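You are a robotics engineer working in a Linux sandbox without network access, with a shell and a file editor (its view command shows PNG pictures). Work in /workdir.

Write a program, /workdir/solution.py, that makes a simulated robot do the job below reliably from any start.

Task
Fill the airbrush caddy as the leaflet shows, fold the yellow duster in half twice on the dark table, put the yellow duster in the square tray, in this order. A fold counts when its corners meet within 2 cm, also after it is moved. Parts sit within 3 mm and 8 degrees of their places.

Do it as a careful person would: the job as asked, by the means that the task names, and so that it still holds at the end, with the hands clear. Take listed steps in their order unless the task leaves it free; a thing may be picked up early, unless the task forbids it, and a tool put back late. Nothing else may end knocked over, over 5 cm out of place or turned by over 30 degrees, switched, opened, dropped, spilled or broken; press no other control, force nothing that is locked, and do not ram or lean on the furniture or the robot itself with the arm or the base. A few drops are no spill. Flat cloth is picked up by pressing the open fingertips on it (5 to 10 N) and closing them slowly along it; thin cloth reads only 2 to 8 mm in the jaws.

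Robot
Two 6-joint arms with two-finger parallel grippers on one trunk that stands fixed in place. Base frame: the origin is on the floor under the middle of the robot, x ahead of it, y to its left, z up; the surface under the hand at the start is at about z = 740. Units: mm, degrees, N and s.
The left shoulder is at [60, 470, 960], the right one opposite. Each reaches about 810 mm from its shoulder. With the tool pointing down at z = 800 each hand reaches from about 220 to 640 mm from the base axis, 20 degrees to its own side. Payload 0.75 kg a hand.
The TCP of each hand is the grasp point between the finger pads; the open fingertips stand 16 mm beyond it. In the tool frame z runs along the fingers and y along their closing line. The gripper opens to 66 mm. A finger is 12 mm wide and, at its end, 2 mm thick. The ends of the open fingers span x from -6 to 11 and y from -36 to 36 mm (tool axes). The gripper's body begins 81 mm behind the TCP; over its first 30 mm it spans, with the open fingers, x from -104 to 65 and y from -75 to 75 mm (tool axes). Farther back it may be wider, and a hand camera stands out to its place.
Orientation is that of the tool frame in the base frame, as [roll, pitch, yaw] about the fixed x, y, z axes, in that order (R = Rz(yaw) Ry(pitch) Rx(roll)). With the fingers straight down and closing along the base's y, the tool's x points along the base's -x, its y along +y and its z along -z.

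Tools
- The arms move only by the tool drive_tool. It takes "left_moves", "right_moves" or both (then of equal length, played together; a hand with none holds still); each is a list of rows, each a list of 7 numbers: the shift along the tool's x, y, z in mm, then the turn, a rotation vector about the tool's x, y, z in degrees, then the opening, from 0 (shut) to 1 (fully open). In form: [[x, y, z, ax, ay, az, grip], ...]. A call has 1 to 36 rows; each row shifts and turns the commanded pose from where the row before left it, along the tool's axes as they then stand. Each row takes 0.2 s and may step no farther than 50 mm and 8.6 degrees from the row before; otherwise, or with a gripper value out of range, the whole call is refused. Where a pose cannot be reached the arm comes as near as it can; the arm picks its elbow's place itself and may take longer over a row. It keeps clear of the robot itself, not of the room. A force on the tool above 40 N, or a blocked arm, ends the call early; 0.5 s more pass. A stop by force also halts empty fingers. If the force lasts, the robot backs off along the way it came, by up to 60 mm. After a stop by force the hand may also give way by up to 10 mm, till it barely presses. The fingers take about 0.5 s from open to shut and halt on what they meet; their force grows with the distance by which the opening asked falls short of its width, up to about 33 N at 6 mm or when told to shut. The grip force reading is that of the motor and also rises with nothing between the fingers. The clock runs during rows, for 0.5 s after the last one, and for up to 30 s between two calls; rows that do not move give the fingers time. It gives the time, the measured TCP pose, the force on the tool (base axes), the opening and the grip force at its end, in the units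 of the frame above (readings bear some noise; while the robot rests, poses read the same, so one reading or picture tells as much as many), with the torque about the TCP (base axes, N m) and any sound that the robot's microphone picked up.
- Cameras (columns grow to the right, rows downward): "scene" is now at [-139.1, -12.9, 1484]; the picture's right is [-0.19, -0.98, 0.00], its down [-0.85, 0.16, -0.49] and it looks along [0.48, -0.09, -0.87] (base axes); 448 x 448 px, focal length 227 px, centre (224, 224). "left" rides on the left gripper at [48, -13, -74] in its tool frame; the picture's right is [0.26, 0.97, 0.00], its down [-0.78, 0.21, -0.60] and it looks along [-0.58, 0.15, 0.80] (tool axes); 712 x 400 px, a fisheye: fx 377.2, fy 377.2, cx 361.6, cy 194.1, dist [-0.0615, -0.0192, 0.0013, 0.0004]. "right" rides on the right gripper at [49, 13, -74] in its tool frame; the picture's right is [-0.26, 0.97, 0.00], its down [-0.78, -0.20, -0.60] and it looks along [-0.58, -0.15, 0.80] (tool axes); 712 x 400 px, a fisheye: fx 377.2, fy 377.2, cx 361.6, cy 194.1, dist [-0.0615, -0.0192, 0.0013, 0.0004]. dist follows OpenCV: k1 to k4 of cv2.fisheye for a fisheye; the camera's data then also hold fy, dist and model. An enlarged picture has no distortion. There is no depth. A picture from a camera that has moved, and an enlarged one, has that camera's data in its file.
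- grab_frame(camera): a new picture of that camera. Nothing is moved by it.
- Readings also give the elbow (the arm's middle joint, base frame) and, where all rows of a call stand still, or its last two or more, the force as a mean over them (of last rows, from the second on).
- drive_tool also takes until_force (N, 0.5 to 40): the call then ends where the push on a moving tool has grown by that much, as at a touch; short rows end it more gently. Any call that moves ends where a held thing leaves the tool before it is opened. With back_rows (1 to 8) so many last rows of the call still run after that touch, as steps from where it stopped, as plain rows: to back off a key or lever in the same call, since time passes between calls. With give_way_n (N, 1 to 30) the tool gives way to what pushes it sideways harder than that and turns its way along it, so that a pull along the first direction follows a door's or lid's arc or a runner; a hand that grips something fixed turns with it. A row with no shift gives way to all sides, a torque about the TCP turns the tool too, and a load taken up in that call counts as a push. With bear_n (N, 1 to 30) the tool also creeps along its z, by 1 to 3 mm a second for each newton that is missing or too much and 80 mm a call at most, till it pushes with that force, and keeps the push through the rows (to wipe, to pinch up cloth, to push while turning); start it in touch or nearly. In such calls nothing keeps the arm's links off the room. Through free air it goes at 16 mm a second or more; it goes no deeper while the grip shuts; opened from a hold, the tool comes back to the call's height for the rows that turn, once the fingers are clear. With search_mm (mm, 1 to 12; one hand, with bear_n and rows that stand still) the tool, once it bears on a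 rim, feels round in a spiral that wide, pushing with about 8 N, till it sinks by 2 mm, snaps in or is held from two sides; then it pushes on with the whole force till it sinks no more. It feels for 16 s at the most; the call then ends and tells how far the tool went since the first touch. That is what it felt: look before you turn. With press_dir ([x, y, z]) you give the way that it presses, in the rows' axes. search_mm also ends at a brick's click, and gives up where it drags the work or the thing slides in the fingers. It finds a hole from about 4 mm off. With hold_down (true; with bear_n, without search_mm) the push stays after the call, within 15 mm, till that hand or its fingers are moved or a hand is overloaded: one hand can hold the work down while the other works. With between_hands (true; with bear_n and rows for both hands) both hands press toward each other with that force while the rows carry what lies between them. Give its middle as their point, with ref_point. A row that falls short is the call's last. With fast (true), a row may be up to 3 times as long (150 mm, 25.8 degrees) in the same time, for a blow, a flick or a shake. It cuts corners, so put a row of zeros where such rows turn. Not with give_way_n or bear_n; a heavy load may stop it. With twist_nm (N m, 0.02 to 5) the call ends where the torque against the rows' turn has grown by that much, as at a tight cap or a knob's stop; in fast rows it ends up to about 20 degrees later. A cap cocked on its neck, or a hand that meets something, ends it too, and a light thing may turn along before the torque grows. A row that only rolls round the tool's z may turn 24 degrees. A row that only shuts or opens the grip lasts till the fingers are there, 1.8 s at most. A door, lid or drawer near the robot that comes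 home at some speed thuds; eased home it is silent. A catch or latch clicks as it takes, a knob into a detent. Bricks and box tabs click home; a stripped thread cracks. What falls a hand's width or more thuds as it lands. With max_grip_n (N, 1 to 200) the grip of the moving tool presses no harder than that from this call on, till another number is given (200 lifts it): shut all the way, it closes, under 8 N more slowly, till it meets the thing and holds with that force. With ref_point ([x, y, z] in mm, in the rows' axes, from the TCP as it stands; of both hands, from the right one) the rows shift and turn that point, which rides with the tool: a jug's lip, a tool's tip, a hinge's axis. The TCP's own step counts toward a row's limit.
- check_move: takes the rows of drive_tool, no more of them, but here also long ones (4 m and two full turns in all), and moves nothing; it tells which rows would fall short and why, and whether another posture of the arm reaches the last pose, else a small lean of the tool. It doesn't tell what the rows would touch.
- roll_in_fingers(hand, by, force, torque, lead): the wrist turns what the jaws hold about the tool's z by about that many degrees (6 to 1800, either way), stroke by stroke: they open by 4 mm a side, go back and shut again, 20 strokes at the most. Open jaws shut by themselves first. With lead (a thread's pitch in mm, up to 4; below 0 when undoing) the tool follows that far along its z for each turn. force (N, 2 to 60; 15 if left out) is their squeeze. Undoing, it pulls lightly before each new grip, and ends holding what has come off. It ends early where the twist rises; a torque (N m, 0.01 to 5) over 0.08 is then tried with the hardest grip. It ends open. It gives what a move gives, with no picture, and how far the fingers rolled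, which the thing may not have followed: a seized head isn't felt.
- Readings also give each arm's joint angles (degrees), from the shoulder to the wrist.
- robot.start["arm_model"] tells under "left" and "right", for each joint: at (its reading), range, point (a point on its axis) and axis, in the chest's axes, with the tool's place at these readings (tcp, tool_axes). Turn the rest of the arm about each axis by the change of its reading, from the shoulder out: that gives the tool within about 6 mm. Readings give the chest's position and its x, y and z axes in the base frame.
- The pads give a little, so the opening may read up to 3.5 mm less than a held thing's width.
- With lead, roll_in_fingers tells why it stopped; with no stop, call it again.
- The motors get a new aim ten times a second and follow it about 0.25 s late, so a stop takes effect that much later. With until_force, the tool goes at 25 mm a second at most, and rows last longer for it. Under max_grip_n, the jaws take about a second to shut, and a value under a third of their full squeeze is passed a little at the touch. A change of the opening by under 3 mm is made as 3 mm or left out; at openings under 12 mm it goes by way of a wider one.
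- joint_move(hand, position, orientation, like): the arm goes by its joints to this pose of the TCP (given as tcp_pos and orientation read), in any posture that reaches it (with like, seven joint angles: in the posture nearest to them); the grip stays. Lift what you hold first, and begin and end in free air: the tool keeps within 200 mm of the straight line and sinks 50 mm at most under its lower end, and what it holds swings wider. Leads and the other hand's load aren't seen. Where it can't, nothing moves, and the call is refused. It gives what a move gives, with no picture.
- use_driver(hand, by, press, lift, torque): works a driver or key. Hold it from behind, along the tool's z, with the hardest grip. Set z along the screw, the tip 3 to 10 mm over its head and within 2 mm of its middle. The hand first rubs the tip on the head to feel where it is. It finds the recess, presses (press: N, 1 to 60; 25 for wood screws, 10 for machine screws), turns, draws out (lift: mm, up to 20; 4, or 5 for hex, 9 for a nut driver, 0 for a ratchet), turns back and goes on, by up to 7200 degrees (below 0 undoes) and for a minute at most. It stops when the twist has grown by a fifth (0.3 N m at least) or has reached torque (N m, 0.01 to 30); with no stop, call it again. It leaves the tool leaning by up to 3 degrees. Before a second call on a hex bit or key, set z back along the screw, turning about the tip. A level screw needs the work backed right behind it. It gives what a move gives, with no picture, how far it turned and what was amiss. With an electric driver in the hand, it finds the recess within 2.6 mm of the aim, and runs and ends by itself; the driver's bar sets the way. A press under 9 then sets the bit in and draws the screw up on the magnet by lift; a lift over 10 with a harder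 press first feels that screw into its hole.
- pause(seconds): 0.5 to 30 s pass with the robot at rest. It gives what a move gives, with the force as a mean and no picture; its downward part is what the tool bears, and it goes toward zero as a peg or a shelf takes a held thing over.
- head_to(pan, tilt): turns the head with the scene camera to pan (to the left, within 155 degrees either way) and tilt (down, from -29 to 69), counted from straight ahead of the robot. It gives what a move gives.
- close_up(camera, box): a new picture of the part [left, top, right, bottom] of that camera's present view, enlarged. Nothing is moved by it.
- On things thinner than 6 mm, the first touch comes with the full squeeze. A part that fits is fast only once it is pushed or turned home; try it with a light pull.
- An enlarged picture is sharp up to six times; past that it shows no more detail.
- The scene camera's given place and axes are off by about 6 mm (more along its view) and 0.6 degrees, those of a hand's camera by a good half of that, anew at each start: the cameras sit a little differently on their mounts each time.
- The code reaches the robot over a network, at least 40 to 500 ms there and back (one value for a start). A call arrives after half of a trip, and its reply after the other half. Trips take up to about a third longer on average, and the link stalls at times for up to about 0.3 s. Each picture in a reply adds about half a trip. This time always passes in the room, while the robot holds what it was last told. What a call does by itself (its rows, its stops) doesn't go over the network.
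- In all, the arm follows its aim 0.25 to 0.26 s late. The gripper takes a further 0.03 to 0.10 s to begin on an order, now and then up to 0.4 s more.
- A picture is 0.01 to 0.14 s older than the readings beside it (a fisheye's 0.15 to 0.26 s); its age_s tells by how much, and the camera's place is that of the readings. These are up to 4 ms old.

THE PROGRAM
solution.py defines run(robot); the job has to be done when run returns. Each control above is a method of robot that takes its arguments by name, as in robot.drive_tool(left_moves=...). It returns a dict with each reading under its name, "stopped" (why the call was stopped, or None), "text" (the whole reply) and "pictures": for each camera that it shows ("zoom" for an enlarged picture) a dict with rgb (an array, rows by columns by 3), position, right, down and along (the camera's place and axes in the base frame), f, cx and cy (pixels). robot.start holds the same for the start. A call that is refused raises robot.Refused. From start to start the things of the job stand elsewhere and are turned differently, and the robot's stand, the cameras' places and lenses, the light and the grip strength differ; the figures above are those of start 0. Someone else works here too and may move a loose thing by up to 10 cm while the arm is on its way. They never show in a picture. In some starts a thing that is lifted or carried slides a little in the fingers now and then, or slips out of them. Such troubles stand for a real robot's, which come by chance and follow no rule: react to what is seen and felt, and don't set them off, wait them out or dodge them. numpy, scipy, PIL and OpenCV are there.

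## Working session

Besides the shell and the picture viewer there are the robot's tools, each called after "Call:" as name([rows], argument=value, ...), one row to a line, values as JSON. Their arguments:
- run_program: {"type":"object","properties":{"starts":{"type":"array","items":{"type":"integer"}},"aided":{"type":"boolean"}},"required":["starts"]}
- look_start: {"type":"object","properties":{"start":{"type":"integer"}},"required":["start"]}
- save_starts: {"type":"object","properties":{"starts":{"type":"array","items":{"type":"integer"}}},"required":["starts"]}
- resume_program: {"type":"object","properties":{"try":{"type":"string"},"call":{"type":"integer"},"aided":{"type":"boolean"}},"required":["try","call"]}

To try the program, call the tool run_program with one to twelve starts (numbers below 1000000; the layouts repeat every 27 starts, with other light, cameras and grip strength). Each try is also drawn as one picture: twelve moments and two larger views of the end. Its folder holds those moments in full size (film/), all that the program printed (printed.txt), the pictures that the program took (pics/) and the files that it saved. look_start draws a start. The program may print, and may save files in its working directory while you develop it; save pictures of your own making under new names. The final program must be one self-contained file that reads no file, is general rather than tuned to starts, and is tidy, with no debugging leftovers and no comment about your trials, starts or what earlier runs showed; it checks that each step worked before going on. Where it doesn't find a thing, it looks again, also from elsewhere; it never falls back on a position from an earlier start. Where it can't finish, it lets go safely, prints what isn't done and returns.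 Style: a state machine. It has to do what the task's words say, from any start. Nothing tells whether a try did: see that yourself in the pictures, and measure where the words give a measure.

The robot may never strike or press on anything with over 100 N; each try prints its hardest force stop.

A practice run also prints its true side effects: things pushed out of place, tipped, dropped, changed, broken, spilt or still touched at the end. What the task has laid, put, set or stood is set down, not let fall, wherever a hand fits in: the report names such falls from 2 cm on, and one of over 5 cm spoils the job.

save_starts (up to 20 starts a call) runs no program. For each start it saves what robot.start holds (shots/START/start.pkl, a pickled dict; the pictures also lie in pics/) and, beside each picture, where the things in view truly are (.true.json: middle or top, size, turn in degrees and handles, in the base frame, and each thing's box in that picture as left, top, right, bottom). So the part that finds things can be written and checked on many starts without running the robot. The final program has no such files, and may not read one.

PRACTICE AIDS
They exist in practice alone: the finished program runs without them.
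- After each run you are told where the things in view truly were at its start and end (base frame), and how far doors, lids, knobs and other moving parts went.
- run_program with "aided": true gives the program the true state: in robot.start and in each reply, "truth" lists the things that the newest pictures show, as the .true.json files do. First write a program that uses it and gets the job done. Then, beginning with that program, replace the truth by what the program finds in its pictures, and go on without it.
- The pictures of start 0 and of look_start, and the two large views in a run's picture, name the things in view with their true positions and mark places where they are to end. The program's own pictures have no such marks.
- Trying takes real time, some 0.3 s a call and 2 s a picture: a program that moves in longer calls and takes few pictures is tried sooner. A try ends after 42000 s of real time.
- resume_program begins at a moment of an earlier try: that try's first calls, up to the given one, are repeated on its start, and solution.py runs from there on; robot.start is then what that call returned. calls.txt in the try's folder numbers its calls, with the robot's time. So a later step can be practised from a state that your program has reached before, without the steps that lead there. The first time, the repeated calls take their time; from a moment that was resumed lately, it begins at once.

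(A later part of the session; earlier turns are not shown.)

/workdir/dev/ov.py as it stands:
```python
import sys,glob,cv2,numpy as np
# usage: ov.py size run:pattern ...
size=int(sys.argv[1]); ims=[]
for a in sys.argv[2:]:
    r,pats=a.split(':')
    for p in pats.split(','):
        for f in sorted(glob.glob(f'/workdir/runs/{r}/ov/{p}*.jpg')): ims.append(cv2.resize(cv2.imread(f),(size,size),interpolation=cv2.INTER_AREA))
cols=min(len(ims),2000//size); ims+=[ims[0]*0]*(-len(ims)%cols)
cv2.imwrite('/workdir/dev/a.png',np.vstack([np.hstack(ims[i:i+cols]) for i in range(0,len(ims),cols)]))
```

```bash
cd /workdir; for d in runs/023_*; do echo "== $d"; grep -h -E "TRUTH (half |2 held|2 taken|2 risen|2 at 40|2 laid|2 opened|2 smoothed|quarter|stowed|rumpled)|under" $d/notes.txt | cut -d' ' -f3- | sed 's/TRUTH //; s/, /,/g' | cut -c1-130; done
```

```text
== runs/023_start1027
half [[567,-24,741],[309,-54,741],[314,-49,752],[567,-35,756]] 0.52 756.0 pairs 18.6 13.08 all 259.74
2 held [[554,-17,741],[336,-53,745],[327,-60,756],[555,-28,756]] 0.47 775.0 pairs 18.63 15.84 all 231.52
under 0.0
2 taken [[542,-17,741],[336,-53,776],[327,-60,788],[542,-28,756]] 0.44 805.0 pairs 18.6 16.55 all 224.24
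2 risen [[457,-19,741],[298,-57,838],[289,-64,849],[458,-30,756]] 0.36 867.0 pairs 18.63 15.84 all 204.73
2 at 40 [[461,-20,741],[406,-27,774],[395,-34,786],[461,-31,756]] 0.25 801.0 pairs 18.6 17.72 all 81.1
2 laid [[468,-18,741],[416,-14,745],[409,-22,754],[466,-20,752]] 0.25 770.0 pairs 11.36 13.93 all 60.55
2 opened [[474,-15,741],[423,-12,747],[422,-9,763],[473,-17,753]] 0.26 778.0 pairs 12.21 16.31 all 56.78
2 smoothed [[474,-15,741],[428,-21,756],[439,-11,770],[474,-15,750]] 0.25 775.0 pairs 9.0 20.42 all 48.75
quarter [[474,-15,741],[428,-21,756],[439,-11,770],[474,-15,750]] 0.25 775.0 pairs 9.0 20.42 all 48.75
stowed [[531,-340,745],[478,-351,758],[501,-335,776],[531,-342,753]] 0.24 781.0 pairs 8.25 33.3 all 55.67
== runs/023_start1055
== runs/023_start1083
== runs/023_start1112
rumpled [[630,-28,741],[381,-36,741],[383,-78,749],[627,-118,741]] 0.44 763.0 pairs 90.05 42.8 all 259.31
== runs/023_start1141
half [[574,-25,741],[316,-42,741],[322,-43,751],[575,-37,755]] 0.52 755.0 pairs 18.47 11.7 all 259.43
2 held [[564,-23,741],[335,-44,744],[348,-43,752],[565,-35,755]] 0.47 768.0 pairs 18.47 15.3 all 230.44
under 0.0
2 taken [[554,-24,741],[335,-58,770],[347,-42,786],[554,-37,755]] 0.45 804.0 pairs 19.1 25.61 all 223.51
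2 risen [[460,-22,741],[288,-61,830],[299,-44,847],[461,-35,755]] 0.36 863.0 pairs 19.13 26.44 all 197.55
2 at 40 [[460,-22,741],[408,-51,767],[409,-33,788],[461,-34,755]] 0.24 803.0 pairs 18.47 27.68 all 70.22
2 laid [[461,-22,741],[422,-42,747],[426,-31,756],[461,-30,752]] 0.23 771.0 pairs 13.6 14.76 all 44.24
2 opened [[461,-23,741],[429,-41,764],[444,-27,761],[462,-27,746]] 0.24 773.0 pairs 6.48 20.74 all 43.32
2 smoothed [[461,-23,741],[428,-39,765],[483,-21,750],[461,-26,743]] 0.28 771.0 pairs 3.61 59.78 all 59.78
quarter [[461,-23,741],[428,-39,765],[483,-21,750],[461,-26,743]] 0.28 771.0 pairs 3.61 59.78 all 59.78
stowed [[519,-275,745],[484,-293,771],[543,-285,751],[519,-283,746]] 0.28 777.0 pairs 8.06 62.81 all 62.81
== runs/023_start1169
== runs/023_start1198
half [[630,-33,741],[370,-47,741],[377,-84,746],[626,-77,746]] 0.48 758.0 pairs 44.46 37.99 all 260.38
2 held [[616,-34,741],[385,-45,752],[372,-88,776],[612,-81,746]] 0.44 782.0 pairs 47.43 50.93 all 252.34
under 0.0
2 taken [[604,-33,741],[381,-43,782],[369,-86,806],[600,-80,746]] 0.41 812.0 pairs 47.43 50.69 all 249.52
2 risen [[514,-41,741],[338,-45,848],[325,-87,873],[509,-87,745]] 0.33 878.0 pairs 46.44 50.58 all 235.08
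2 at 40 [[509,-39,741],[450,-48,784],[441,-92,804],[506,-87,746]] 0.21 809.0 pairs 48.35 49.16 all 106.78
2 laid [[509,-39,741],[469,-47,751],[460,-90,766],[504,-80,743]] 0.19 774.0 pairs 41.35 46.42 all 75.01
2 opened [[511,-39,741],[470,-50,754],[471,-107,778],[509,-81,744]] 0.19 787.0 pairs 42.15 61.85 all 87.14
2 smoothed [[516,-39,741],[470,-55,753],[492,-117,773],[517,-81,744]] 0.2 783.0 pairs 42.12 68.76 all 87.66
quarter [[516,-39,741],[470,-55,753],[492,-117,773],[517,-81,744]] 0.2 783.0 pairs 42.12 68.76 all 87.66
stowed [[569,-330,745],[504,-341,763],[521,-405,765],[559,-374,748]] 0.18 783.0 pairs 45.22 66.25 all 91.26
== runs/023_start1228
half [[581,-15,741],[322,-25,741],[327,-29,752],[580,-25,754]] 0.53 755.0 pairs 16.43 12.73 all 259.19
2 held [[579,-37,741],[318,-38,741],[350,-26,754],[575,-48,755]] 0.49 770.0 pairs 18.25 36.57 all 261.0
under 0.0015190534
2 taken [[570,-37,741],[311,-57,741],[350,-23,784],[567,-47,755]] 0.47 801.0 pairs 17.46 67.28 all 259.77
2 risen [[471,-28,741],[270,-157,733],[299,-27,850],[469,-39,754]] 0.37 859.0 pairs 17.15 177.29 all 238.97
2 at 40 [[464,-23,741],[341,-182,741],[416,-32,786],[465,-33,754]] 0.29 794.0 pairs 16.43 173.64 all 201.02
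2 laid [[460,-21,741],[362,-188,741],[430,-28,755],[460,-30,753]] 0.28 769.0 pairs 15.0 174.41 all 193.63
2 opened [[460,-21,741],[357,-190,741],[449,-29,766],[462,-29,752]] 0.29 772.0 pairs 13.75 187.11 all 197.91
2 smoothed [[487,-25,741],[357,-173,741],[464,-37,774],[488,-34,752]] 0.29 776.0 pairs 14.25 176.16 all 196.99
rumpled [[512,-17,741],[420,-127,771],[462,71,749],[512,-21,745]] 0.33 774.0 pairs 5.66 203.6 all 203.6
== runs/023_start1259
half [[647,22,741],[389,9,741],[391,-10,749],[636,-46,746]] 0.49 758.0 pairs 69.07 20.71 all 258.33
2 held [[643,14,741],[398,-4,743],[421,-11,754],[628,-51,746]] 0.44 771.0 pairs 66.9 26.44 all 245.67
under 0.32187146
2 taken [[635,10,741],[384,-13,759],[422,-10,783],[619,-55,746]] 0.4 803.0 pairs 67.13 45.04 all 252.69
2 risen [[532,-1,741],[313,-27,822],[363,-11,847],[519,-66,744]] 0.34 865.0 pairs 66.36 58.15 all 234.94
2 at 40 [[530,0,741],[456,-25,762],[477,-32,784],[519,-62,745]] 0.22 799.0 pairs 63.1 31.21 all 80.88
2 laid [[530,0,741],[467,-24,763],[492,-28,753],[519,-69,744]] 0.21 791.0 pairs 69.94 27.22 all 71.34
2 opened [[532,-1,741],[483,-19,758],[557,-22,746],[520,-70,744]] 0.25 786.0 pairs 70.1 75.03 all 75.03
2 smoothed [[533,-1,741],[485,-18,758],[559,-20,746],[523,-70,744]] 0.26 787.0 pairs 69.79 74.99 all 74.99
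quarter [[533,-1,741],[485,-18,758],[559,-20,746],[523,-70,744]] 0.26 787.0 pairs 69.79 74.99 all 74.99
quarter [[527,24,741],[478,5,756],[553,7,745],[521,-45,744]] 0.26 782.0 pairs 69.33 75.83 all 75.83
stowed [[562,-170,745],[521,-186,766],[586,-183,745],[546,-236,748]] 0.25 779.0 pairs 67.98 68.37 all 68.37
== runs/023_start1294
half [[575,-21,741],[317,-44,741],[323,-43,753],[575,-32,755]] 0.52 756.0 pairs 17.8 13.45 all 259.02
2 held [[563,4,741],[322,-42,744],[350,-41,763],[564,-7,755]] 0.51 773.0 pairs 17.83 33.85 all 245.37
half [[563,4,741],[320,-43,741],[325,-41,750],[564,-7,755]] 0.51 759.0 pairs 17.83 10.49 all 247.5
2 held [[557,5,741],[343,-38,747],[348,-37,755],[550,-2,756]] 0.46 772.0 pairs 17.97 9.49 all 218.36
under 0.0
2 taken [[548,2,741],[337,-36,783],[345,-36,786],[540,-5,756]] 0.45 805.0 pairs 18.38 8.54 all 218.47
2 risen [[449,-7,741],[286,-46,844],[293,-46,847],[442,-15,755]] 0.36 864.0 pairs 17.58 7.62 all 196.72
2 at 40 [[453,-7,741],[356,-37,758],[398,-14,788],[444,-12,756]] 0.26 802.0 pairs 18.19 56.51 all 102.95
2 laid [[457,-5,741],[373,-20,757],[415,-1,756],[447,-3,752]] 0.26 770.0 pairs 15.0 46.11 all 86.82
2 opened [[462,-13,741],[384,-29,764],[417,-11,757],[453,-12,753]] 0.25 770.0 pairs 15.03 38.24 all 82.88
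2 smoothed [[462,-13,741],[386,-29,768],[449,-7,770],[453,-9,748]] 0.25 773.0 pairs 12.08 66.76 all 82.23
quarter [[462,-13,741],[386,-29,768],[449,-7,770],[453,-9,748]] 0.25 773.0 pairs 12.08 66.76 all 82.23
stowed [[527,-290,745],[443,-304,756],[532,-276,767],[518,-284,751]] 0.27 784.0 pairs 12.37 93.95 all 93.95
== runs/023_start1317
half [[556,-22,741],[298,-49,741],[303,-48,753],[555,-36,756]] 0.52 756.0 pairs 20.54 13.04 all 259.41
2 held [[551,-26,741],[295,-55,741],[323,-43,757],[549,-39,756]] 0.49 774.0 pairs 19.95 34.41 all 257.64
under 0.33333334
2 taken [[542,-25,741],[286,-68,742],[322,-42,788],[540,-38,757]] 0.48 806.0 pairs 20.71 63.94 all 259.59
2 risen [[475,-30,741],[246,-124,766],[298,-44,848],[474,-43,757]] 0.4 865.0 pairs 20.64 125.81 all 248.8
2 at 40 [[475,-29,741],[346,-161,781],[427,-34,786],[473,-39,757]] 0.27 799.0 pairs 18.97 150.71 all 188.85
2 laid [[474,-29,741],[368,-103,760],[444,-30,754],[471,-29,749]] 0.26 772.0 pairs 8.54 105.55 all 130.66
2 opened [[478,-34,741],[366,-105,756],[481,-31,757],[476,-33,745]] 0.28 772.0 pairs 4.58 136.76 all 136.76
2 smoothed [[478,-33,741],[380,-105,759],[484,-27,751],[476,-32,742]] 0.28 769.0 pairs 2.45 130.25 all 130.25
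quarter [[478,-33,741],[380,-105,759],[484,-27,751],[476,-32,742]] 0.28 769.0 pairs 2.45 130.25 all 130.25
stowed [[477,-340,745],[368,-383,762],[487,-341,757],[477,-342,747]] 0.27 773.0 pairs 2.83 126.29 all 126.29
== runs/023_start999
half [[553,-44,741],[294,-48,741],[303,-51,753],[553,-58,754]] 0.5 755.0 pairs 19.1 15.3 all 259.52
2 held [[537,-20,741],[315,-51,746],[320,-52,764],[539,-33,754]] 0.49 773.0 pairs 18.49 18.71 all 224.86
under 0.0
2 taken [[529,-20,741],[315,-50,774],[319,-52,792],[529,-33,754]] 0.47 802.0 pairs 18.38 18.55 all 218.6
2 risen [[458,-11,741],[292,-52,837],[295,-54,856],[460,-25,754]] 0.38 865.0 pairs 19.21 19.34 all 204.07
2 at 40 [[469,-12,741],[412,-15,776],[416,-17,793],[468,-25,754]] 0.24 803.0 pairs 18.41 17.58 all 74.42
2 laid [[471,-13,741],[426,-17,747],[434,-18,761],[469,-22,751]] 0.25 771.0 pairs 13.6 16.16 all 45.57
2 opened [[474,-14,741],[424,-13,749],[453,-14,772],[472,-24,751]] 0.24 775.0 pairs 14.28 37.03 all 50.65
2 smoothed [[485,-15,741],[425,-12,750],[474,-28,779],[483,-23,748]] 0.24 779.0 pairs 10.82 59.14 all 60.75
rumpled [[485,-14,741],[420,29,755],[433,38,766],[484,-21,746]] 0.29 777.0 pairs 8.66 19.26 all 81.71
```

```bash
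cd /workdir; for s in 1112 1198 1259 1083; do echo "== $s"; awk '/WALL flat/{f=1} f' runs/023_start$s/notes.txt | awk '/WALL (half|rumpled)/{exit} 1' | grep -v -E "search|STATE" | cut -d' ' -f3- | sed 's/TRUTH //; s/, /,/g; s/  */ /g' | cut -c1-120 | head -44; done
```

```text
== 1112
WALL flat 01:31:07
calibrate right 1 True [ 5.33 -0.07 -0.04] [ 0.74 0.21 -0.34 -2.27 -0.94 -1.58]
calibrate right 2 True [ 5.38 -0.07 -0.03] [ 0.76 0.19 -0.33 -2.32 -0.88 -1.55]
calibrate right 3 True [ 5.34 -0.07 -0.03] [ 0.75 0.03 -0.26 -2.26 -0.82 -1.6 ]
edge left [1.42 0.37 0. ]
edge right [ 0.35 -1.35 0. ]
through [16. 2. 4. 2.] [ 3.65 -3.72 4.74 34.8 ] [-0.52 -1.53 -1.29 35. ]
1 before [[655,-160,741],[659,101,741],[396,108,741],[392,-153,741]] 1.0 742.0 pairs 263.09 263.09 all 372.7
press [-1.1 1.13 -0.9 1.4 -1.2 10. ] [-0.21 0.73 -1.43 2.7 2.6 12.1 ]
closed [-2.87 -2.13 -0.01 3.4 -3.5 5.5 2.2 29.2 ] [-4.24 1.86 -0.29 0.7 1.9 8.4 4.2 3.4 ]
through [16. 2. 4. 2.] [-4.26 1.85 -2.93 2. ] [-3.37 -2.57 -6. 2.2 ]
1 held [[645,-161,741],[649,99,741],[417,105,758],[411,-152,755]] 0.95 770.0 pairs 234.59 232.7 all 350.75
through [16. -4. 24. 36.] [-1.89 2.31 0.64 2. ] [ 0.4 0.89 -4.87 2.2 ]
1 turned [[631,-21,764],[371,-23,759],[366,-24,995],[621,-31,994]] 0.11 1007.0 pairs 230.43 236.06 all 351.56
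through [ 20. -32. 8. 4.] [ -3.1 1.38 -11.43 2. ] [-2.52 -0.99 -1.73 2.2 ]
1 half down [[625,-56,741],[381,-27,741],[365,-181,841],[618,-186,853]] 0.58 865.0 pairs 171.74 184.31 all 306.58
corner left [381.25 -30.59 741. ] [14.04 13.96 0. ]
corner right [622.91 -36.59 741. ] [-2.04 7.96 0. ]
through [-24. 16. -16. -4.] [ 1.6 2.48 -1.1 2. ] [-0.01 3.41 1.52 2.2 ]
corner left [378.3 -37.63 741. ] [-2.96 -7.04 0. ]
corner right [621.21 -30.08 741. ] [-1.69 6.51 0. ]
through [-20. 12. -24. -8.] [-0.15 1.49 2.13 2. ] [ -2.57 -0.49 -10.41 2.2 ]
1 at 66 [[625,-56,741],[378,-34,741],[375,-111,808],[633,-109,815]] 0.45 826.0 pairs 91.37 102.11 all 275.91
through [-16. 8. -28. -12.] [ 1.5 -2.72 3.11 2. ] [0.3 0.93 0.67 2.2 ]
1 at 40 [[626,-56,741],[378,-35,741],[376,-90,787],[631,-83,789]] 0.43 800.0 pairs 55.3 71.73 all 261.95
corner left [377.9 -38.28 741. ] [-0.4 -0.65 0. ]
corner not seen right
corner right [621.21 -30.08 741. ] [0. 0. 0.]
through [-20. 4. -32. -16.] [ 2.38 -2.78 1.85 2. ] [0.92 0.79 3.43 2.2 ]
1 laid [[625,-54,741],[378,-36,741],[374,-66,751],[629,-62,759]] 0.43 768.0 pairs 20.1 31.87 all 255.16
through [-20. 4. -32. -16.] [-0.65 1.88 -4.57 43.8 ] [-1.8 -1.4 -4.81 43.5 ]
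1 opened [[627,-54,741],[380,-35,741],[379,-66,768],[630,-63,758]] 0.43 770.0 pairs 19.47 41.12 all 252.14
through [-20. 4. -28. -16.] [-2.83 0.41 -1.03 0. ] [ 0.83 -2.27 -0.81 1.8 ]
through [-20. 4. -28. -16.] [-1.44 -1.41 -0.01 0. ] [ 0.33 -2.47 -2.86 1.8 ]
pressed [ 1.41 -0.17 -3.46 1.4 -2.7 13.5 ] [ 2.11 1.06 2.1 1.7 -0.1 12.4 ]
1 stroked [[630,-24,741],[380,-37,740],[379,-39,741],[619,-30,745]] 0.45 757.0 pairs 13.15 2.45 all 251.45
through [-20. 4. -28. -16.] [ 1.32 -2.17 3.02 0. ] [-1.05 -0.36 -3.29 1.8 ]
1 smoothed [[630,-28,741],[380,-36,741],[378,-41,750],[614,-41,757]] 0.46 772.0 pairs 26.1 10.49 all 252.5
through [-16. 0. -20. 0.] [ 1.38 -2.42 4.41 0. ] [-0.48 -0.08 1.14 1.5 ]
tray match 1.0 [ 522. -296. 740.]
cloth rumpled [ 398.59 -164.29 642.49 -116.12 624.41 -4.71 381.53 -38.84] [267.93 127.37] 27023.0 True tray [ 522.04 -29
rumpled [[630,-28,741],[381,-36,741],[383,-78,749],[627,-118,741]] 0.44 763.0 pairs 90.05 42.8 all 259.31
== 1198
WALL flat 01:33:46
calibrate right 1 True [ 5.28 -0.07 -0.04] [-0.44 0.26 -0.65 2.49 -1.65 -0.53]
calibrate right 2 True [ 5.3 -0.07 -0.03] [-0.6 0.24 -0.61 2.62 -1.55 -0.72]
calibrate right 3 True [ 5.28 -0.07 -0.03] [-0.57 -0.04 -0.01 2.64 -1.97 -0.84]
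edge left [-0.6 3.37 0. ]
edge right [ 0.33 -1.34 0. ]
through [20. 2. 4. 2.] [ 0.96 -1.23 -0.27 34.8 ] [-0.3 0.09 -0.68 35. ]
1 before [[655,-260,741],[659,0,741],[396,7,741],[392,-253,741]] 1.0 742.0 pairs 263.09 263.09 all 371.98
press [-0.29 0.88 -1.77 0.9 1.4 13.2 ] [-0.45 -1.22 -1.81 0.3 0.3 10.6 ]
closed [-3.19 -2.67 -0.59 5. -5.9 4.1 2.2 33.3 ] [-2.08 0.09 -0.86 3. 1.2 7.2 2.4 33. ]
through [20. 2. 4. 2.] [-1.14 0.67 -3.51 2.2 ] [-1.08 -0.6 -3.67 2.4 ]
1 held [[648,-261,741],[652,-1,741],[419,3,758],[416,-250,758]] 0.95 770.0 pairs 232.88 233.65 all 349.89
through [20. -4. 20. 44.] [1.13 0.18 0.2 1.9 ] [ 0.22 -1.34 -4.16 2.2 ]
1 turned [[630,-26,762],[370,-31,759],[367,-31,995],[620,-36,993]] 0.09 1006.0 pairs 231.43 236.02 all 351.4
through [ 24. -32. 8. 8.] [-1.98 3.09 -6.76 1.9 ] [-1.24 0.39 -4.07 2.2 ]
1 half down [[629,-48,741],[368,-44,741],[365,-183,846],[618,-186,849]] 0.58 862.0 pairs 175.58 174.23 all 314.56
corner left [371.97 -42.42 741. ] [0.63 2.37 0. ]
corner right [636.47 -46.42 741. ] [ 7.37 -1.63 0. ]
through [-24. 20. -16. -4.] [ 1.26 -1.32 0.24 1.9 ] [-0.4 -0.57 -1.51 2.2 ]
corner left [374.01 -46.46 741. ] [ 2.04 -4.04 0. ]
corner right [637.85 -42.04 741. ] [1.37 4.37 0. ]
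through [-24. 16. -24. -8.] [ 0.78 2.71 -3.89 1.9 ] [ -2.72 -0.83 -10.2 2.2 ]
1 at 66 [[630,-43,741],[369,-48,741],[377,-125,813],[631,-124,813]] 0.52 824.0 pairs 108.38 105.72 all 282.14
through [-24. 8. -28. -12.] [1.89 1.1 2.76 1.9 ] [0.29 5.16 7.07 2.2 ]
1 at 40 [[631,-39,741],[370,-49,741],[376,-100,786],[631,-92,795]] 0.48 806.0 pairs 75.66 68.28 all 269.97
corner left [375.62 -48.1 741. ] [ 1.61 -1.64 0. ]
corner not seen right
corner right [637.85 -42.04 741. ] [0. 0. 0.]
through [-20. 8. -32. -16.] [ 3.99 -1.89 2.06 1.9 ] [1.41 1.92 5.45 2.2 ]
1 laid [[630,-33,741],[371,-51,741],[376,-81,753],[630,-76,757]] 0.48 768.0 pairs 45.88 32.7 all 260.7
through [-20. 8. -32. -16.] [ 0.15 1.97 -2.18 43.9 ] [-2.2 -0. -5.49 44.2 ]
1 opened [[631,-33,741],[371,-51,741],[377,-87,749],[627,-77,746]] 0.48 761.0 pairs 44.46 37.36 all 260.62
through [-20. 0. -32. -16.] [-7.15 -0.42 -1.47 0. ] [ 0.1 -3.76 -5.45 0. ]
through [-20. 0. -32. -16.] [-2.87 0.69 -6.13 0. ] [ 2.29 -1.73 0.89 0. ]
pressed [-0.29 1.63 -4.5 -2.3 5.4 13.1 ] [-0.36 0.5 -2.8 -6.3 -4.7 13.7 ]
1 stroked [[631,-32,741],[371,-51,740],[379,-88,746],[627,-77,746]] 0.48 758.0 pairs 45.45 38.33 all 260.7
through [-20. 0. -32. -16.] [-0.78 0.01 2.97 0. ] [-0.72 0.18 -0.48 0. ]
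1 smoothed [[630,-33,741],[370,-47,741],[377,-84,746],[626,-77,746]] 0.48 758.0 pairs 44.46 37.99 all 260.38
through [-20. 0. -20. -4.] [-0.74 -1.7 3.7 0. ] [ 2.93 -0.51 3.45 0. ]
tray match 1.0 [ 526. -396. 740.]
cloth half [ 379.55 -165.21 648.47 -150.16 635.44 -34.76 376.54 -48.81] [272.32 122.46] 29715.0 True tray [ 526.91 -395.
half [[630,-33,741],[370,-47,741],[377,-84,746],[626,-77,746]] 0.48 758.0 pairs 44.46 37.99 all 260.38
== 1259
WALL flat 01:37:16
calibrate right 1 True [ 5.4 -0.08 -0.02] [ 0.42 -0.14 -0.04 -0.14 -1.02 2.69]
calibrate right 2 True [ 5.34 -0.08 -0.02] [-0.36 -0.31 0.62 0.86 -1.58 1.31]
calibrate right 3 True [ 5.26 -0.08 -0.02] [-0.7 -0.51 0.61 1.1 -1.11 0.82]
edge left [-0.59 -7.63 0. ]
edge right [-1.65 -1.35 0. ]
through [16. 2. 4. 2.] [-1.35 1.49 0.2 33.8 ] [ 0.13 0.42 -0.69 35.1 ]
1 before [[656,-109,741],[658,151,741],[396,158,741],[393,-103,741]] 1.0 742.0 pairs 263.07 262.09 all 372.68
press [-0.64 0.45 -1.59 -0.8 0.9 8. ] [-0.84 -1.53 -2.43 0.8 3.4 12.7 ]
closed [-4.29 -1.64 -0.43 -0.1 0. 4.9 2.3 16.8 ] [-3.8 1.44 -1.5 0.2 0.3 7.3 2.6 13.8 ]
through [16. 2. 4. 2.] [ 0.12 -0.14 -0.75 2.3 ] [-1.56 -0.74 -5.83 2.6 ]
1 held [[649,-109,741],[650,152,741],[419,153,760],[415,-98,755]] 0.97 772.0 pairs 234.68 231.78 all 349.15
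through [16. 0. 28. 48.] [-0.88 1.24 -2.76 2.3 ] [ -1.02 -0.55 -12.57 2.3 ]
1 turned [[629,19,755],[371,42,755],[372,33,990],[618,18,985]] 0.12 1002.0 pairs 230.27 235.17 all 348.53
through [ 16. -16. 12. 12.] [-0.71 -2.53 -1.46 2.3 ] [ 0.08 -1.95 0.79 2.3 ]
1 half down [[642,-3,741],[383,22,741],[373,-123,851],[619,-135,855]] 0.59 868.0 pairs 175.92 182.28 all 314.42
corner left [381.71 14.09 741. ] [16.29 2.96 0. ]
corner right [639.6 2.51 741. ] [18.37 -8.63 0. ]
through [-20. 4. -20. -12.] [ 0.45 2.91 -5.56 2.3 ] [1.21 1.28 1.65 2.3 ]
corner left [385.34 1.46 741. ] [ 3.63 -12.63 0. ]
corner right [642.97 15.88 741. ] [ 3.37 13.37 0. ]
through [-24. 4. -32. -16.] [ 0.17 -1.43 -3.26 2.3 ] [1.18 0.8 0.77 2.3 ]
1 at 66 [[648,13,741],[387,8,741],[401,-70,808],[649,-68,816]] 0.5 826.0 pairs 110.39 103.77 all 282.92
through [-20. 8. -40. -20.] [ 0.55 -1.77 1.5 2.3 ] [ 1.18 2.06 13.09 2.3 ]
1 at 40 [[649,18,741],[389,6,741],[400,-46,785],[648,-42,803]] 0.49 812.0 pairs 86.28 69.0 all 270.61
corner left [387.34 -0.62 741. ] [ 2. -2.08 0. ]
corner right [630.31 -4.71 741. ] [-12.67 -20.59 0. ]
through [-16. 4. -40. -20.] [ 0.17 -1. 6.19 2.3 ] [0.19 2.24 5.84 2.3 ]
1 laid [[647,19,741],[389,4,741],[392,-23,751],[639,-43,757]] 0.48 766.0 pairs 64.53 28.95 all 258.63
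through [-16. 4. -40. -20.] [-0.92 2.41 -2.84 44.2 ] [-2.77 -1.03 -6.99 44.2 ]
1 opened [[647,18,741],[388,5,741],[390,-16,753],[639,-47,746]] 0.48 760.0 pairs 65.68 24.27 all 259.52
through [-44. -8. -40. -16.] [-0.73 1.04 -1.22 0. ] [-1.69 -1.49 -4.51 0. ]
through [-44. -8. -40. -16.] [ 1.34 -1.48 1.45 0. ] [-0.69 0.42 0.88 0. ]
pressed [-2.75 -5.57 -1.2 0.7 -1.9 9.6 ] [ 0.2 -0.56 -1.74 -6.2 -6.5 14.7 ]
1 stroked [[647,21,741],[392,10,741],[397,-10,744],[636,-44,748]] 0.49 758.0 pairs 66.29 20.83 all 255.24
through [-44. -8. -40. -16.] [-0.26 -2.89 0.73 0. ] [ 0.59 0.83 -0.67 0. ]
1 smoothed [[647,22,741],[389,9,741],[391,-10,749],[636,-46,746]] 0.49 758.0 pairs 69.07 20.71 all 258.33
through [-16. 0. -24. -4.] [ 1.7 -3.69 4.85 0. ] [-0.98 0.97 -0.08 0. ]
tray match 0.9999941 [ 514. -236. 740.]
cloth half [ 388.55 -104.21 655.47 -94.17 643.44 24.24 388.54 12.2 ] [269.27 122.53] 29307.5 True tray [ 515.36 -235.78 
half [[647,22,741],[389,9,741],[391,-10,749],[636,-46,746]] 0.49 758.0 pairs 69.07 20.71 all 258.33
== 1083
WALL flat 01:40:22
calibrate right 1 True [ 5.3 -0.04 0. ] [-1.16 -0.61 0.55 4.75 0.63 2.74]
calibrate right 2 True [ 5.36 -0.04 0. ] [-1.23 -0.52 0.43 4.8 0.56 2.63]
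calibrate right 3 True [ 5.44 -0.04 -0. ] [-1.18 -0.37 0.19 4.88 0.53 2.64]
edge left [17.53 -7.44 0. ]
edge right [ 0.33 -2.34 0. ]
through [24. 2. 4. 2.] [-0.35 0.19 -1.17 34.7 ] [ 0.45 -0.25 0.55 35. ]
1 before [[605,-310,741],[609,-50,741],[346,-43,741],[342,-303,741]] 1.0 742.0 pairs 263.09 263.09 all 371.98
press [ 0.4 0.22 0.38 -2.8 4. 14.2 ] [-1.14 -1.39 -2.86 -0.1 1.5 8.2 ]
closed [-6.76 -4.38 0.69 4. -7.3 6.3 0. 22. ] [-2.39 -0.35 -1.79 3.7 1.3 4. 2.7 14.3 ]
through [24. 2. 4. 2.] [ 0.56 3.14 -6.36 0. ] [-0.37 -0.11 -1.81 2.4 ]
1 held [[600,-317,741],[607,-57,741],[347,-50,741],[367,-300,759]] 1.0 771.0 pairs 234.31 260.09 all 367.83
TROUBLE fold_once the duster is not in the fingers
tray match 1.0 [ 466. -440. 740.]
cloth flat [ 341.65 -302.35 593.34 -312.36 600.37 -55.66 341.65 -46.64] [267.77 266.63] 65726.0 True tray [ 465.01 -441.
flat [[600,-317,741],[607,-57,741],[347,-49,741],[347,-305,741]] 1.0 751.0 pairs 253.28 260.12 all 368.56
WALL flat 01:47:36
edge left [-1.27 -2. 0. ]
edge right [-1.73 1.7 0. ]
through [12. 2. 0. 2.] [ 0.59 1.4 -1.94 35. ] [ 0.68 -0.87 0.7 35. ]
1 before [[600,-317,741],[607,-57,741],[347,-49,741],[347,-305,741]] 1.0 751.0 pairs 253.28 260.12 all 368.56
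press [ 0.81 0.88 -0.41 2.6 -6.1 13.5 ] [-1.75 -0.87 -2.7 0.5 -0.4 6.4 ]
closed [-2.94 -1.79 0.53 3.2 -4.3 11.4 2.4 14.7 ] [-2.29 0.46 -1.55 1.2 0.1 3.7 2.4 28.6 ]
through [12. 2. 0. 2.] [ -1.24 3.55 -12.48 2.4 ] [-1. 0.44 -2.06 2. ]
1 held [[595,-316,741],[602,-56,741],[370,-51,751],[369,-303,759]] 0.95 771.0 pairs 227.09 232.27 all 347.78
through [12. -4. 12. 32.] [ 0.37 0.68 -2.11 2.4 ] [ 1.77 -1.35 -15.77 2. ]
1 turned [[568,-33,741],[338,49,766],[320,-30,987],[572,-36,977]] 0.14 998.0 pairs 236.05 235.38 all 349.33
through [ 12. -32. 0. 0.] [-0.7 2.14 -3.91 2.4 ] [-0.54 -0.06 -7.09 2. ]
1 half down [[582,-33,741],[323,-16,742],[319,-181,846],[569,-184,844]] 0.66 856.0 pairs 183.25 195.08 all 319.53
corner left [315.92 -14.78 741. ] [ 7.63 31.37 0. ]
corner right [576.39 -30.78 741. ] [12.37 15.37 0. ]
through [-16. 12. -4. -4.] [ 0.44 1.95 -7.81 2.4 ] [0.89 4.27 6.08 2. ]
corner left [318.97 -30.82 741. ] [ 3.04 -16.04 0. ]
corner right [578.76 -17.41 741. ] [ 2.37 13.37 0. ]
through [-20. 8. -16. -4.] [-0.32 -0.04 1.79 2.4 ] [-1.54 -1.75 -7.02 2. ]
1 at 66 [[586,-17,741],[326,-32,742],[338,-109,811],[591,-95,816]] 0.5 827.0 pairs 108.32 104.09 all 282.26
through [-16. 4. -20. -8.] [ 0.35 0.97 -6.27 2.4 ] [0.65 0.47 5.28 2. ]
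1 at 40 [[587,-14,741],[327,-33,742],[337,-81,777],[589,-71,795]] 0.48 806.0 pairs 78.54 60.24 all 269.99
corner left [319.56 -33.49 741. ] [ 0.59 -2.66 0. ]
corner right [581.1 -13. 741. ] [2.34 4.41 0. ]
through [-12. 4. -24. -12.] [ 0.51 -0.13 -2.18 2.4 ] [-0.14 1.06 3.49 2. ]
1 laid [[587,-13,741],[327,-33,742],[338,-63,753],[589,-46,761]] 0.47 771.0 pairs 38.64 33.79 all 263.01
through [-12. 4. -24. -12.] [-0.95 1.4 -3.33 44.2 ] [-2.18 -0.17 -5.53 44.2 ]
1 opened [[587,-13,741],[327,-33,741],[336,-38,754],[589,-30,757]] 0.51 757.0 pairs 23.43 16.58 all 262.51
```

```bash
cd /workdir/dev; python ov.py 300 023_start1198:'*_c_1_laid,*_c_1_opened,*_c_1_stroked,*_c_1_smoothed' 023_start1259:'*_c_1_laid,*_c_1_opened,*_c_1_stroked,*_c_1_smoothed' 023_start1112:'*_c_1_laid,*_c_1_opened,*_c_1_stroked,*_c_1_smoothed'
```

```text
(no output)
```

View /workdir/dev/a.png

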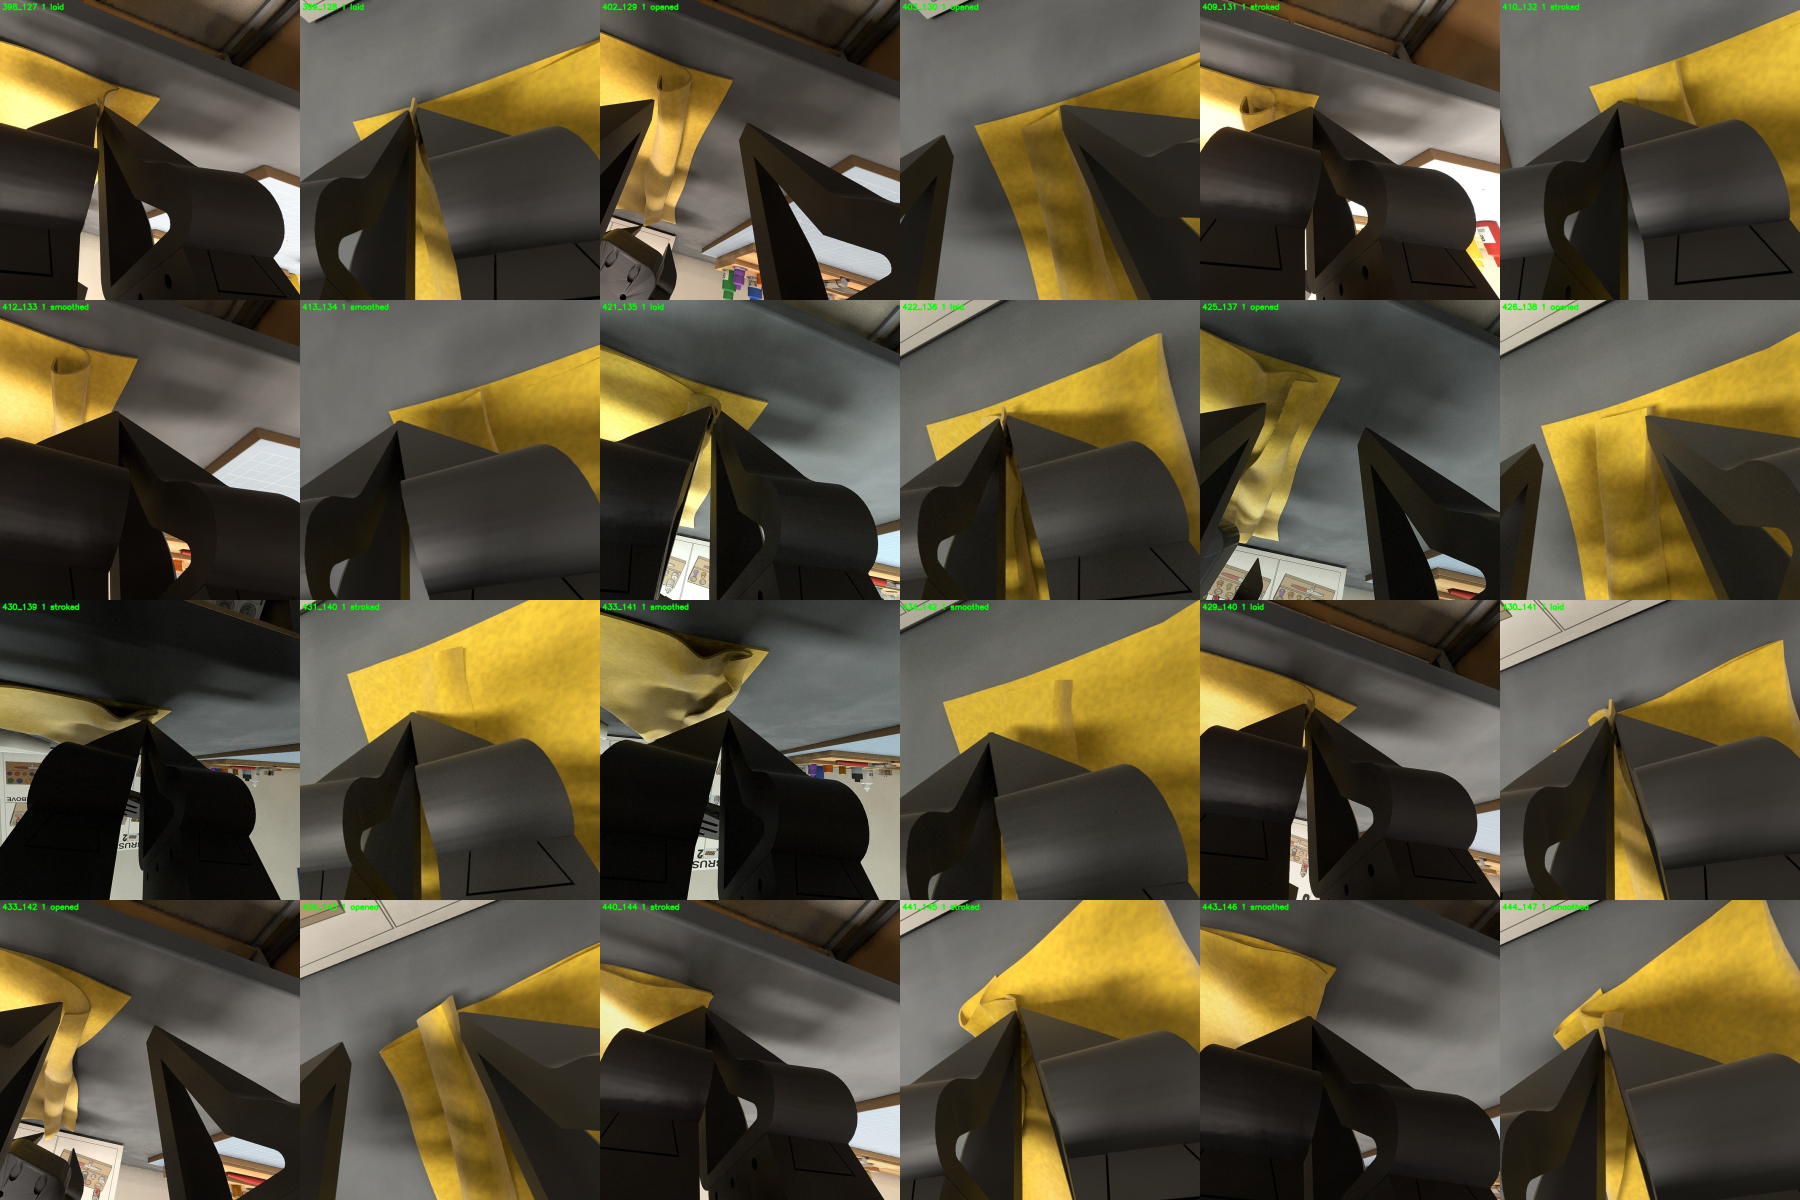

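```bash
cd /workdir; show(){ awk -v a=$2 -v b=$3 '{n=substr($1,2)+0} n>=a && n<=b' runs/023_start$1/notes.txt | grep -v -E "STATE|calibrate" | sed 's/  */ /g' | cut -c1-210; }; echo 1027; show 1027 55 142; echo; show 1027 215 262
```

```text
1027
[55 125s] search small colour cup [-2.85 -0.69 0.73 -0.85 0.17 0.24] 0.83 100
[55 125s] merit 1.16 [0.69 0.84 0.09] [ 4.96 -0.04 -0.02]
[57 126s] search small colour cup [ 0.18 0. -0.18 -0. -0.04 -0. ] 0.85 102
[57 126s] merit 1.15 [0.71 0.81 0.13] [ 4.86 -0.04 -0.02]
[58 128s] at grasp 2.73 [-0.24 -0.43 -0.49]
[59 131s] closed 16.0 17.0 18.8
[61 136s] search caddy [ 0.44 0.5 -0.06 0.04 0.15 0.03] 0.9 678
[61 136s] search small colour cup [-0.53 0.46 -1.54 0.21 0.3 -0. ] 0.86 88
[61 136s] in hand [ 0.66 -0.22 1.54 0.15 0.33 -0. ] 0.86 16.0
[63 138s] search caddy [ 0.01 -0.17 0.06 0. 0.02 0.03] 0.91 635
[63 138s] search small colour cup [-0.06 -0.03 -0.01 -0.12 0.2 -0. ] 0.88 88
[63 138s] in hand [ 0. -0.07 0.01 0.23 -0.01 -0. ] 0.88 16.0
[67 143s] over hole [-1.25 1.62 1.22]
[68 145s] entered 1.8 [ 1.08 -1.2 -1.8 ] [ 6.7 -3.1 1. ]
[69 146s] bottom -0.27 [ 0.02 -0. 0.27] [ 3.7 -2.3 4.4]
[72 150s] search small colour cup [ 0.26 0.02 0.29 -0.11 0.01 -0. ] 0.94 73
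[72 150s] merit 1.17 [0.79 0.87 0.21] [ 4.86 -0.04 -0.02]
[72 150s] RESULT small colour cup [0.36 0.11]
[72 150s] PLAN large colour cup left True 0.62 26.0 [ 0.02 -0.14 -0.99] [600.7 287.39 759. ] [ 53.54 59.57 47.14 2.87 63.6 -28.02] [19.14 48.86 64.52 -0.95 55.92 -1.5 ]
[74 156s] search large colour cup [ 0.05 1.37 1.17 1.56 0.16 -0.02] 0.85 130
[74 156s] merit 1.3 [0.78 0.79 0.01] [ 4.86 -0.04 -0.02]
[76 158s] search large colour cup [ 0.22 -0.13 0.34 0.08 -0.01 -0. ] 0.81 130
[76 158s] merit 1.32 [0.8 0.76 0.01] [ 4.71 -0.04 -0.02]
[80 163s] at grasp 1.51 [-0.5 0.18 3.32]
[81 165s] closed 25.0 26.0 18.4
[82 172s] STOPPED stopped in row 26 (left hand): the held thing left the tool; the commanded pose is now the measured one
[82 172s] TROUBLE fill the move was stopped: stopped in row 26 (left hand): the held thing left the tool; the commanded pose is now the measured one
[92 180s] search caddy [-0.16 0.03 0.21 0.01 -0.03 0.03] 0.95 658
[92 180s] found brass hose coupler [423.25 15.26 747.49] [0.04 1. 0.04] 0.95 [0.68 0.59 0.08] rival 0.9
[92 180s] found large colour cup [ 368.22 -302.56 758.99] [-0.5 0.33 0.8 ] 0.66 [0.42 0.88 0.3 ] rival 0.51
[92 180s] FIND 9 of 9 [] 10 s
[94 197s] search fingertips [-0.1 1.77 4.97 0.15 0.01 -0.18] 0.99 150
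[95 197s] search caddy [ 4.33 3.22 6.42 1.12 -0.26 -0.56] 0.88 865
[97 203s] search caddy [-1.24 1.97 -0.96 0.02 0.21 0.17] 0.84 736
[100 213s] search caddy [0.28 1.59 1.75 0.1 0.1 0.14] 0.93 912
[103 222s] search duster [ 0.94 -0.7 1.39 -0.18 -0.38 0.01] 0.98 164
[105 226s] search duster [ 0.94 -0.93 -0.14 -0.09 0.05 0.03] 0.94 116
[107 230s] FIND 0 of 1 ['large colour cup'] 1 s
[109 235s] FIND 0 of 1 ['large colour cup'] 0 s
[111 241s] FIND 0 of 1 ['large colour cup'] 1 s
[111 241s] TROUBLE fill the large colour cup is not where it was seen
[120 248s] search caddy [-0.15 0.02 0.2 0.01 -0.03 0.03] 0.95 658
[120 248s] found brass hose coupler [423.15 15.3 747.46] [0.03 1. 0.04] 0.94 [0.66 0.59 0.08] rival 0.89
[120 248s] found large colour cup [ 368.28 -302.55 758.95] [-0.5 0.33 0.8 ] 0.69 [0.45 0.88 0.29] rival 0.5
[120 248s] FIND 9 of 9 [] 10 s
[122 263s] FIND 0 of 1 ['large colour cup'] 1 s
[124 268s] FIND 0 of 1 ['large colour cup'] 1 s
[126 274s] FIND 0 of 1 ['large colour cup'] 1 s
[126 274s] TROUBLE fill the large colour cup is not where it was seen
[135 281s] search caddy [-0.15 0.02 0.2 0.01 -0.04 0.03] 0.95 658
[135 281s] found brass hose coupler [423.33 15.3 747.39] [0.03 1. 0.03] 0.92 [0.65 0.58 0.09] rival 0.91
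[135 281s] found large colour cup [ 368.27 -302.48 758.96] [-0.51 0.33 0.8 ] 0.77 [0.52 0.88 0.27] rival 0.51
[135 281s] FIND 9 of 9 [] 10 s
[137 296s] FIND 0 of 1 ['large colour cup'] 1 s
[139 301s] FIND 0 of 1 ['large colour cup'] 0 s
[141 307s] FIND 0 of 1 ['large colour cup'] 1 s
[141 307s] TROUBLE fill the large colour cup is not where it was seen

[217 468s] search brass hose coupler [-0.48 0.06 1.14 0.03 0.3 0.01] 0.77 70
[217 468s] in hand [-1.18 -0.3 -0.24 0.09 -0.24 -0.16] 0.77 13.0
[219 470s] search brass hose coupler [-0.01 -0.08 0.03 0.33 -0.42 0. ] 0.7 71
[219 470s] in hand [-0.05 0.06 0.03 0.04 0.53 -0.07] 0.7 13.0
[221 473s] set down -1.29 [-0.65 0.34 1.29]
[224 477s] search brass hose coupler [ 1.12 -1.01 -2.61 0.13 -1.23 0.08] 0.63 80
[224 477s] merit 1.11 [0.63 0.84 0.06] [ 5.21 -0.04 -0.02]
[224 477s] RESULT brass hose coupler [230.97 0.97]
[224 477s] PLAN brass hose coupler left True 1.33 14.0 [ 0.14 -0.07 -0.99] [599.9 165.39 759. ] [ 28.7 22.33 118.87 -1.93 27.04 -1.01] [ 29.25 64.05 34.63 1.73 71.04 -21.97]
[226 486s] search brass hose coupler [-1.44 0. 0.35 -0.32 0.69 0. ] 0.54 106
[226 486s] merit 1.07 [0.56 0.74 0.01] [ 4.86 -0.04 -0.02]
[228 487s] search brass hose coupler [-1.18 0.75 -0.82 0.89 2.1 -0.04] 0.55 106
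[228 487s] merit 1.16 [0.64 0.76 0.01] [ 4.81 -0.04 -0.02]
[232 493s] at grasp 1.54 [-2.15 1.24 -0.35]
[233 495s] closed 12.8 14.0 19.9
[235 500s] search caddy [ 0.26 -0.14 -0.43 -0.13 -0.14 -0.14] 0.91 563
[235 500s] search brass hose coupler [ 1.03 -1.34 2.6 -2.41 -3.06 0.14] 0.75 90
[235 500s] in hand [-1.99 -0.11 -2.37 -0.79 -3.82 0.01] 0.75 12.8
[235 500s] TROUBLE fill a pose is out of reach
[237 503s] search brass hose coupler [-0.14 0.1 0.6 -0.03 -0.44 0.01] 0.64 89
[237 503s] in hand [ 0.12 -0.02 -0.61 -0.26 -0.36 0.01] 0.64 12.8
[239 505s] search brass hose coupler [-0.09 0.02 0.18 -0.13 -0.06 0. ] 0.48 90
[239 505s] in hand [ 0.07 -0.04 -0.18 0.06 -0.13 -0.01] 0.48 12.8
[241 508s] set down 1.1 [ 0.28 0.12 -1.09]
[244 512s] search brass hose coupler [-0.18 -0.02 1.19 -0.94 -1.43 0.01] 0.49 106
[244 512s] merit None None [ 4.76 -0.04 -0.02]
[244 512s] TROUBLE free_hands the brass hose coupler is not where it was expected
[253 520s] search caddy [-0.74 -0.05 0.2 0.01 -0.03 -0.2 ] 0.95 630
[253 520s] found brass hose coupler [464.63 148.54 765.05] [-0.02 0.01 1. ] 1.24 [0.72 0.81 0.01] rival 1.17
[253 520s] found large colour cup [ 368.3 -302.5 758.98] [-0.51 0.33 0.8 ] 0.75 [0.5 0.89 0.28] rival 0.49
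[253 520s] FIND 7 of 7 [] 8 s
[253 520s] PLAN brass hose coupler left True 1.74 14.0 [ 0.13 -0.1 -0.99] [599.9 165.39 759. ] [39.35 39.41 85.29 -1.41 43.21 -0.81] [ 29.22 63.8 34.97 1.78 70.99 -22.05]
[255 535s] search brass hose coupler [-0.54 1.26 0.79 -0.67 0.16 -0.01] 0.51 106
[255 535s] merit 1.17 [0.7 0.68 0.01] [ 4.76 -0.04 -0.02]
[257 537s] search brass hose coupler [-0.07 0.47 -0.05 -0.09 -0.32 0.01] 0.54 106
[257 537s] merit 1.16 [0.66 0.72 0.01] [ 4.81 -0.04 -0.02]
[258 539s] at grasp 1.6 [-0.19 0.21 -0.73]
[259 541s] closed 12.8 14.0 20.2
[261 545s] search caddy [-0.45 0.25 -0.79 -0.02 -0.09 -0.11] 0.92 567
[261 545s] search brass hose coupler [ 0.43 -0.27 -0.02 0.57 -1.61 0.03] 0.7 90
[261 545s] in hand [-0.48 0.16 0.09 -1.59 -0.6 0.2 ] 0.7 12.8
```

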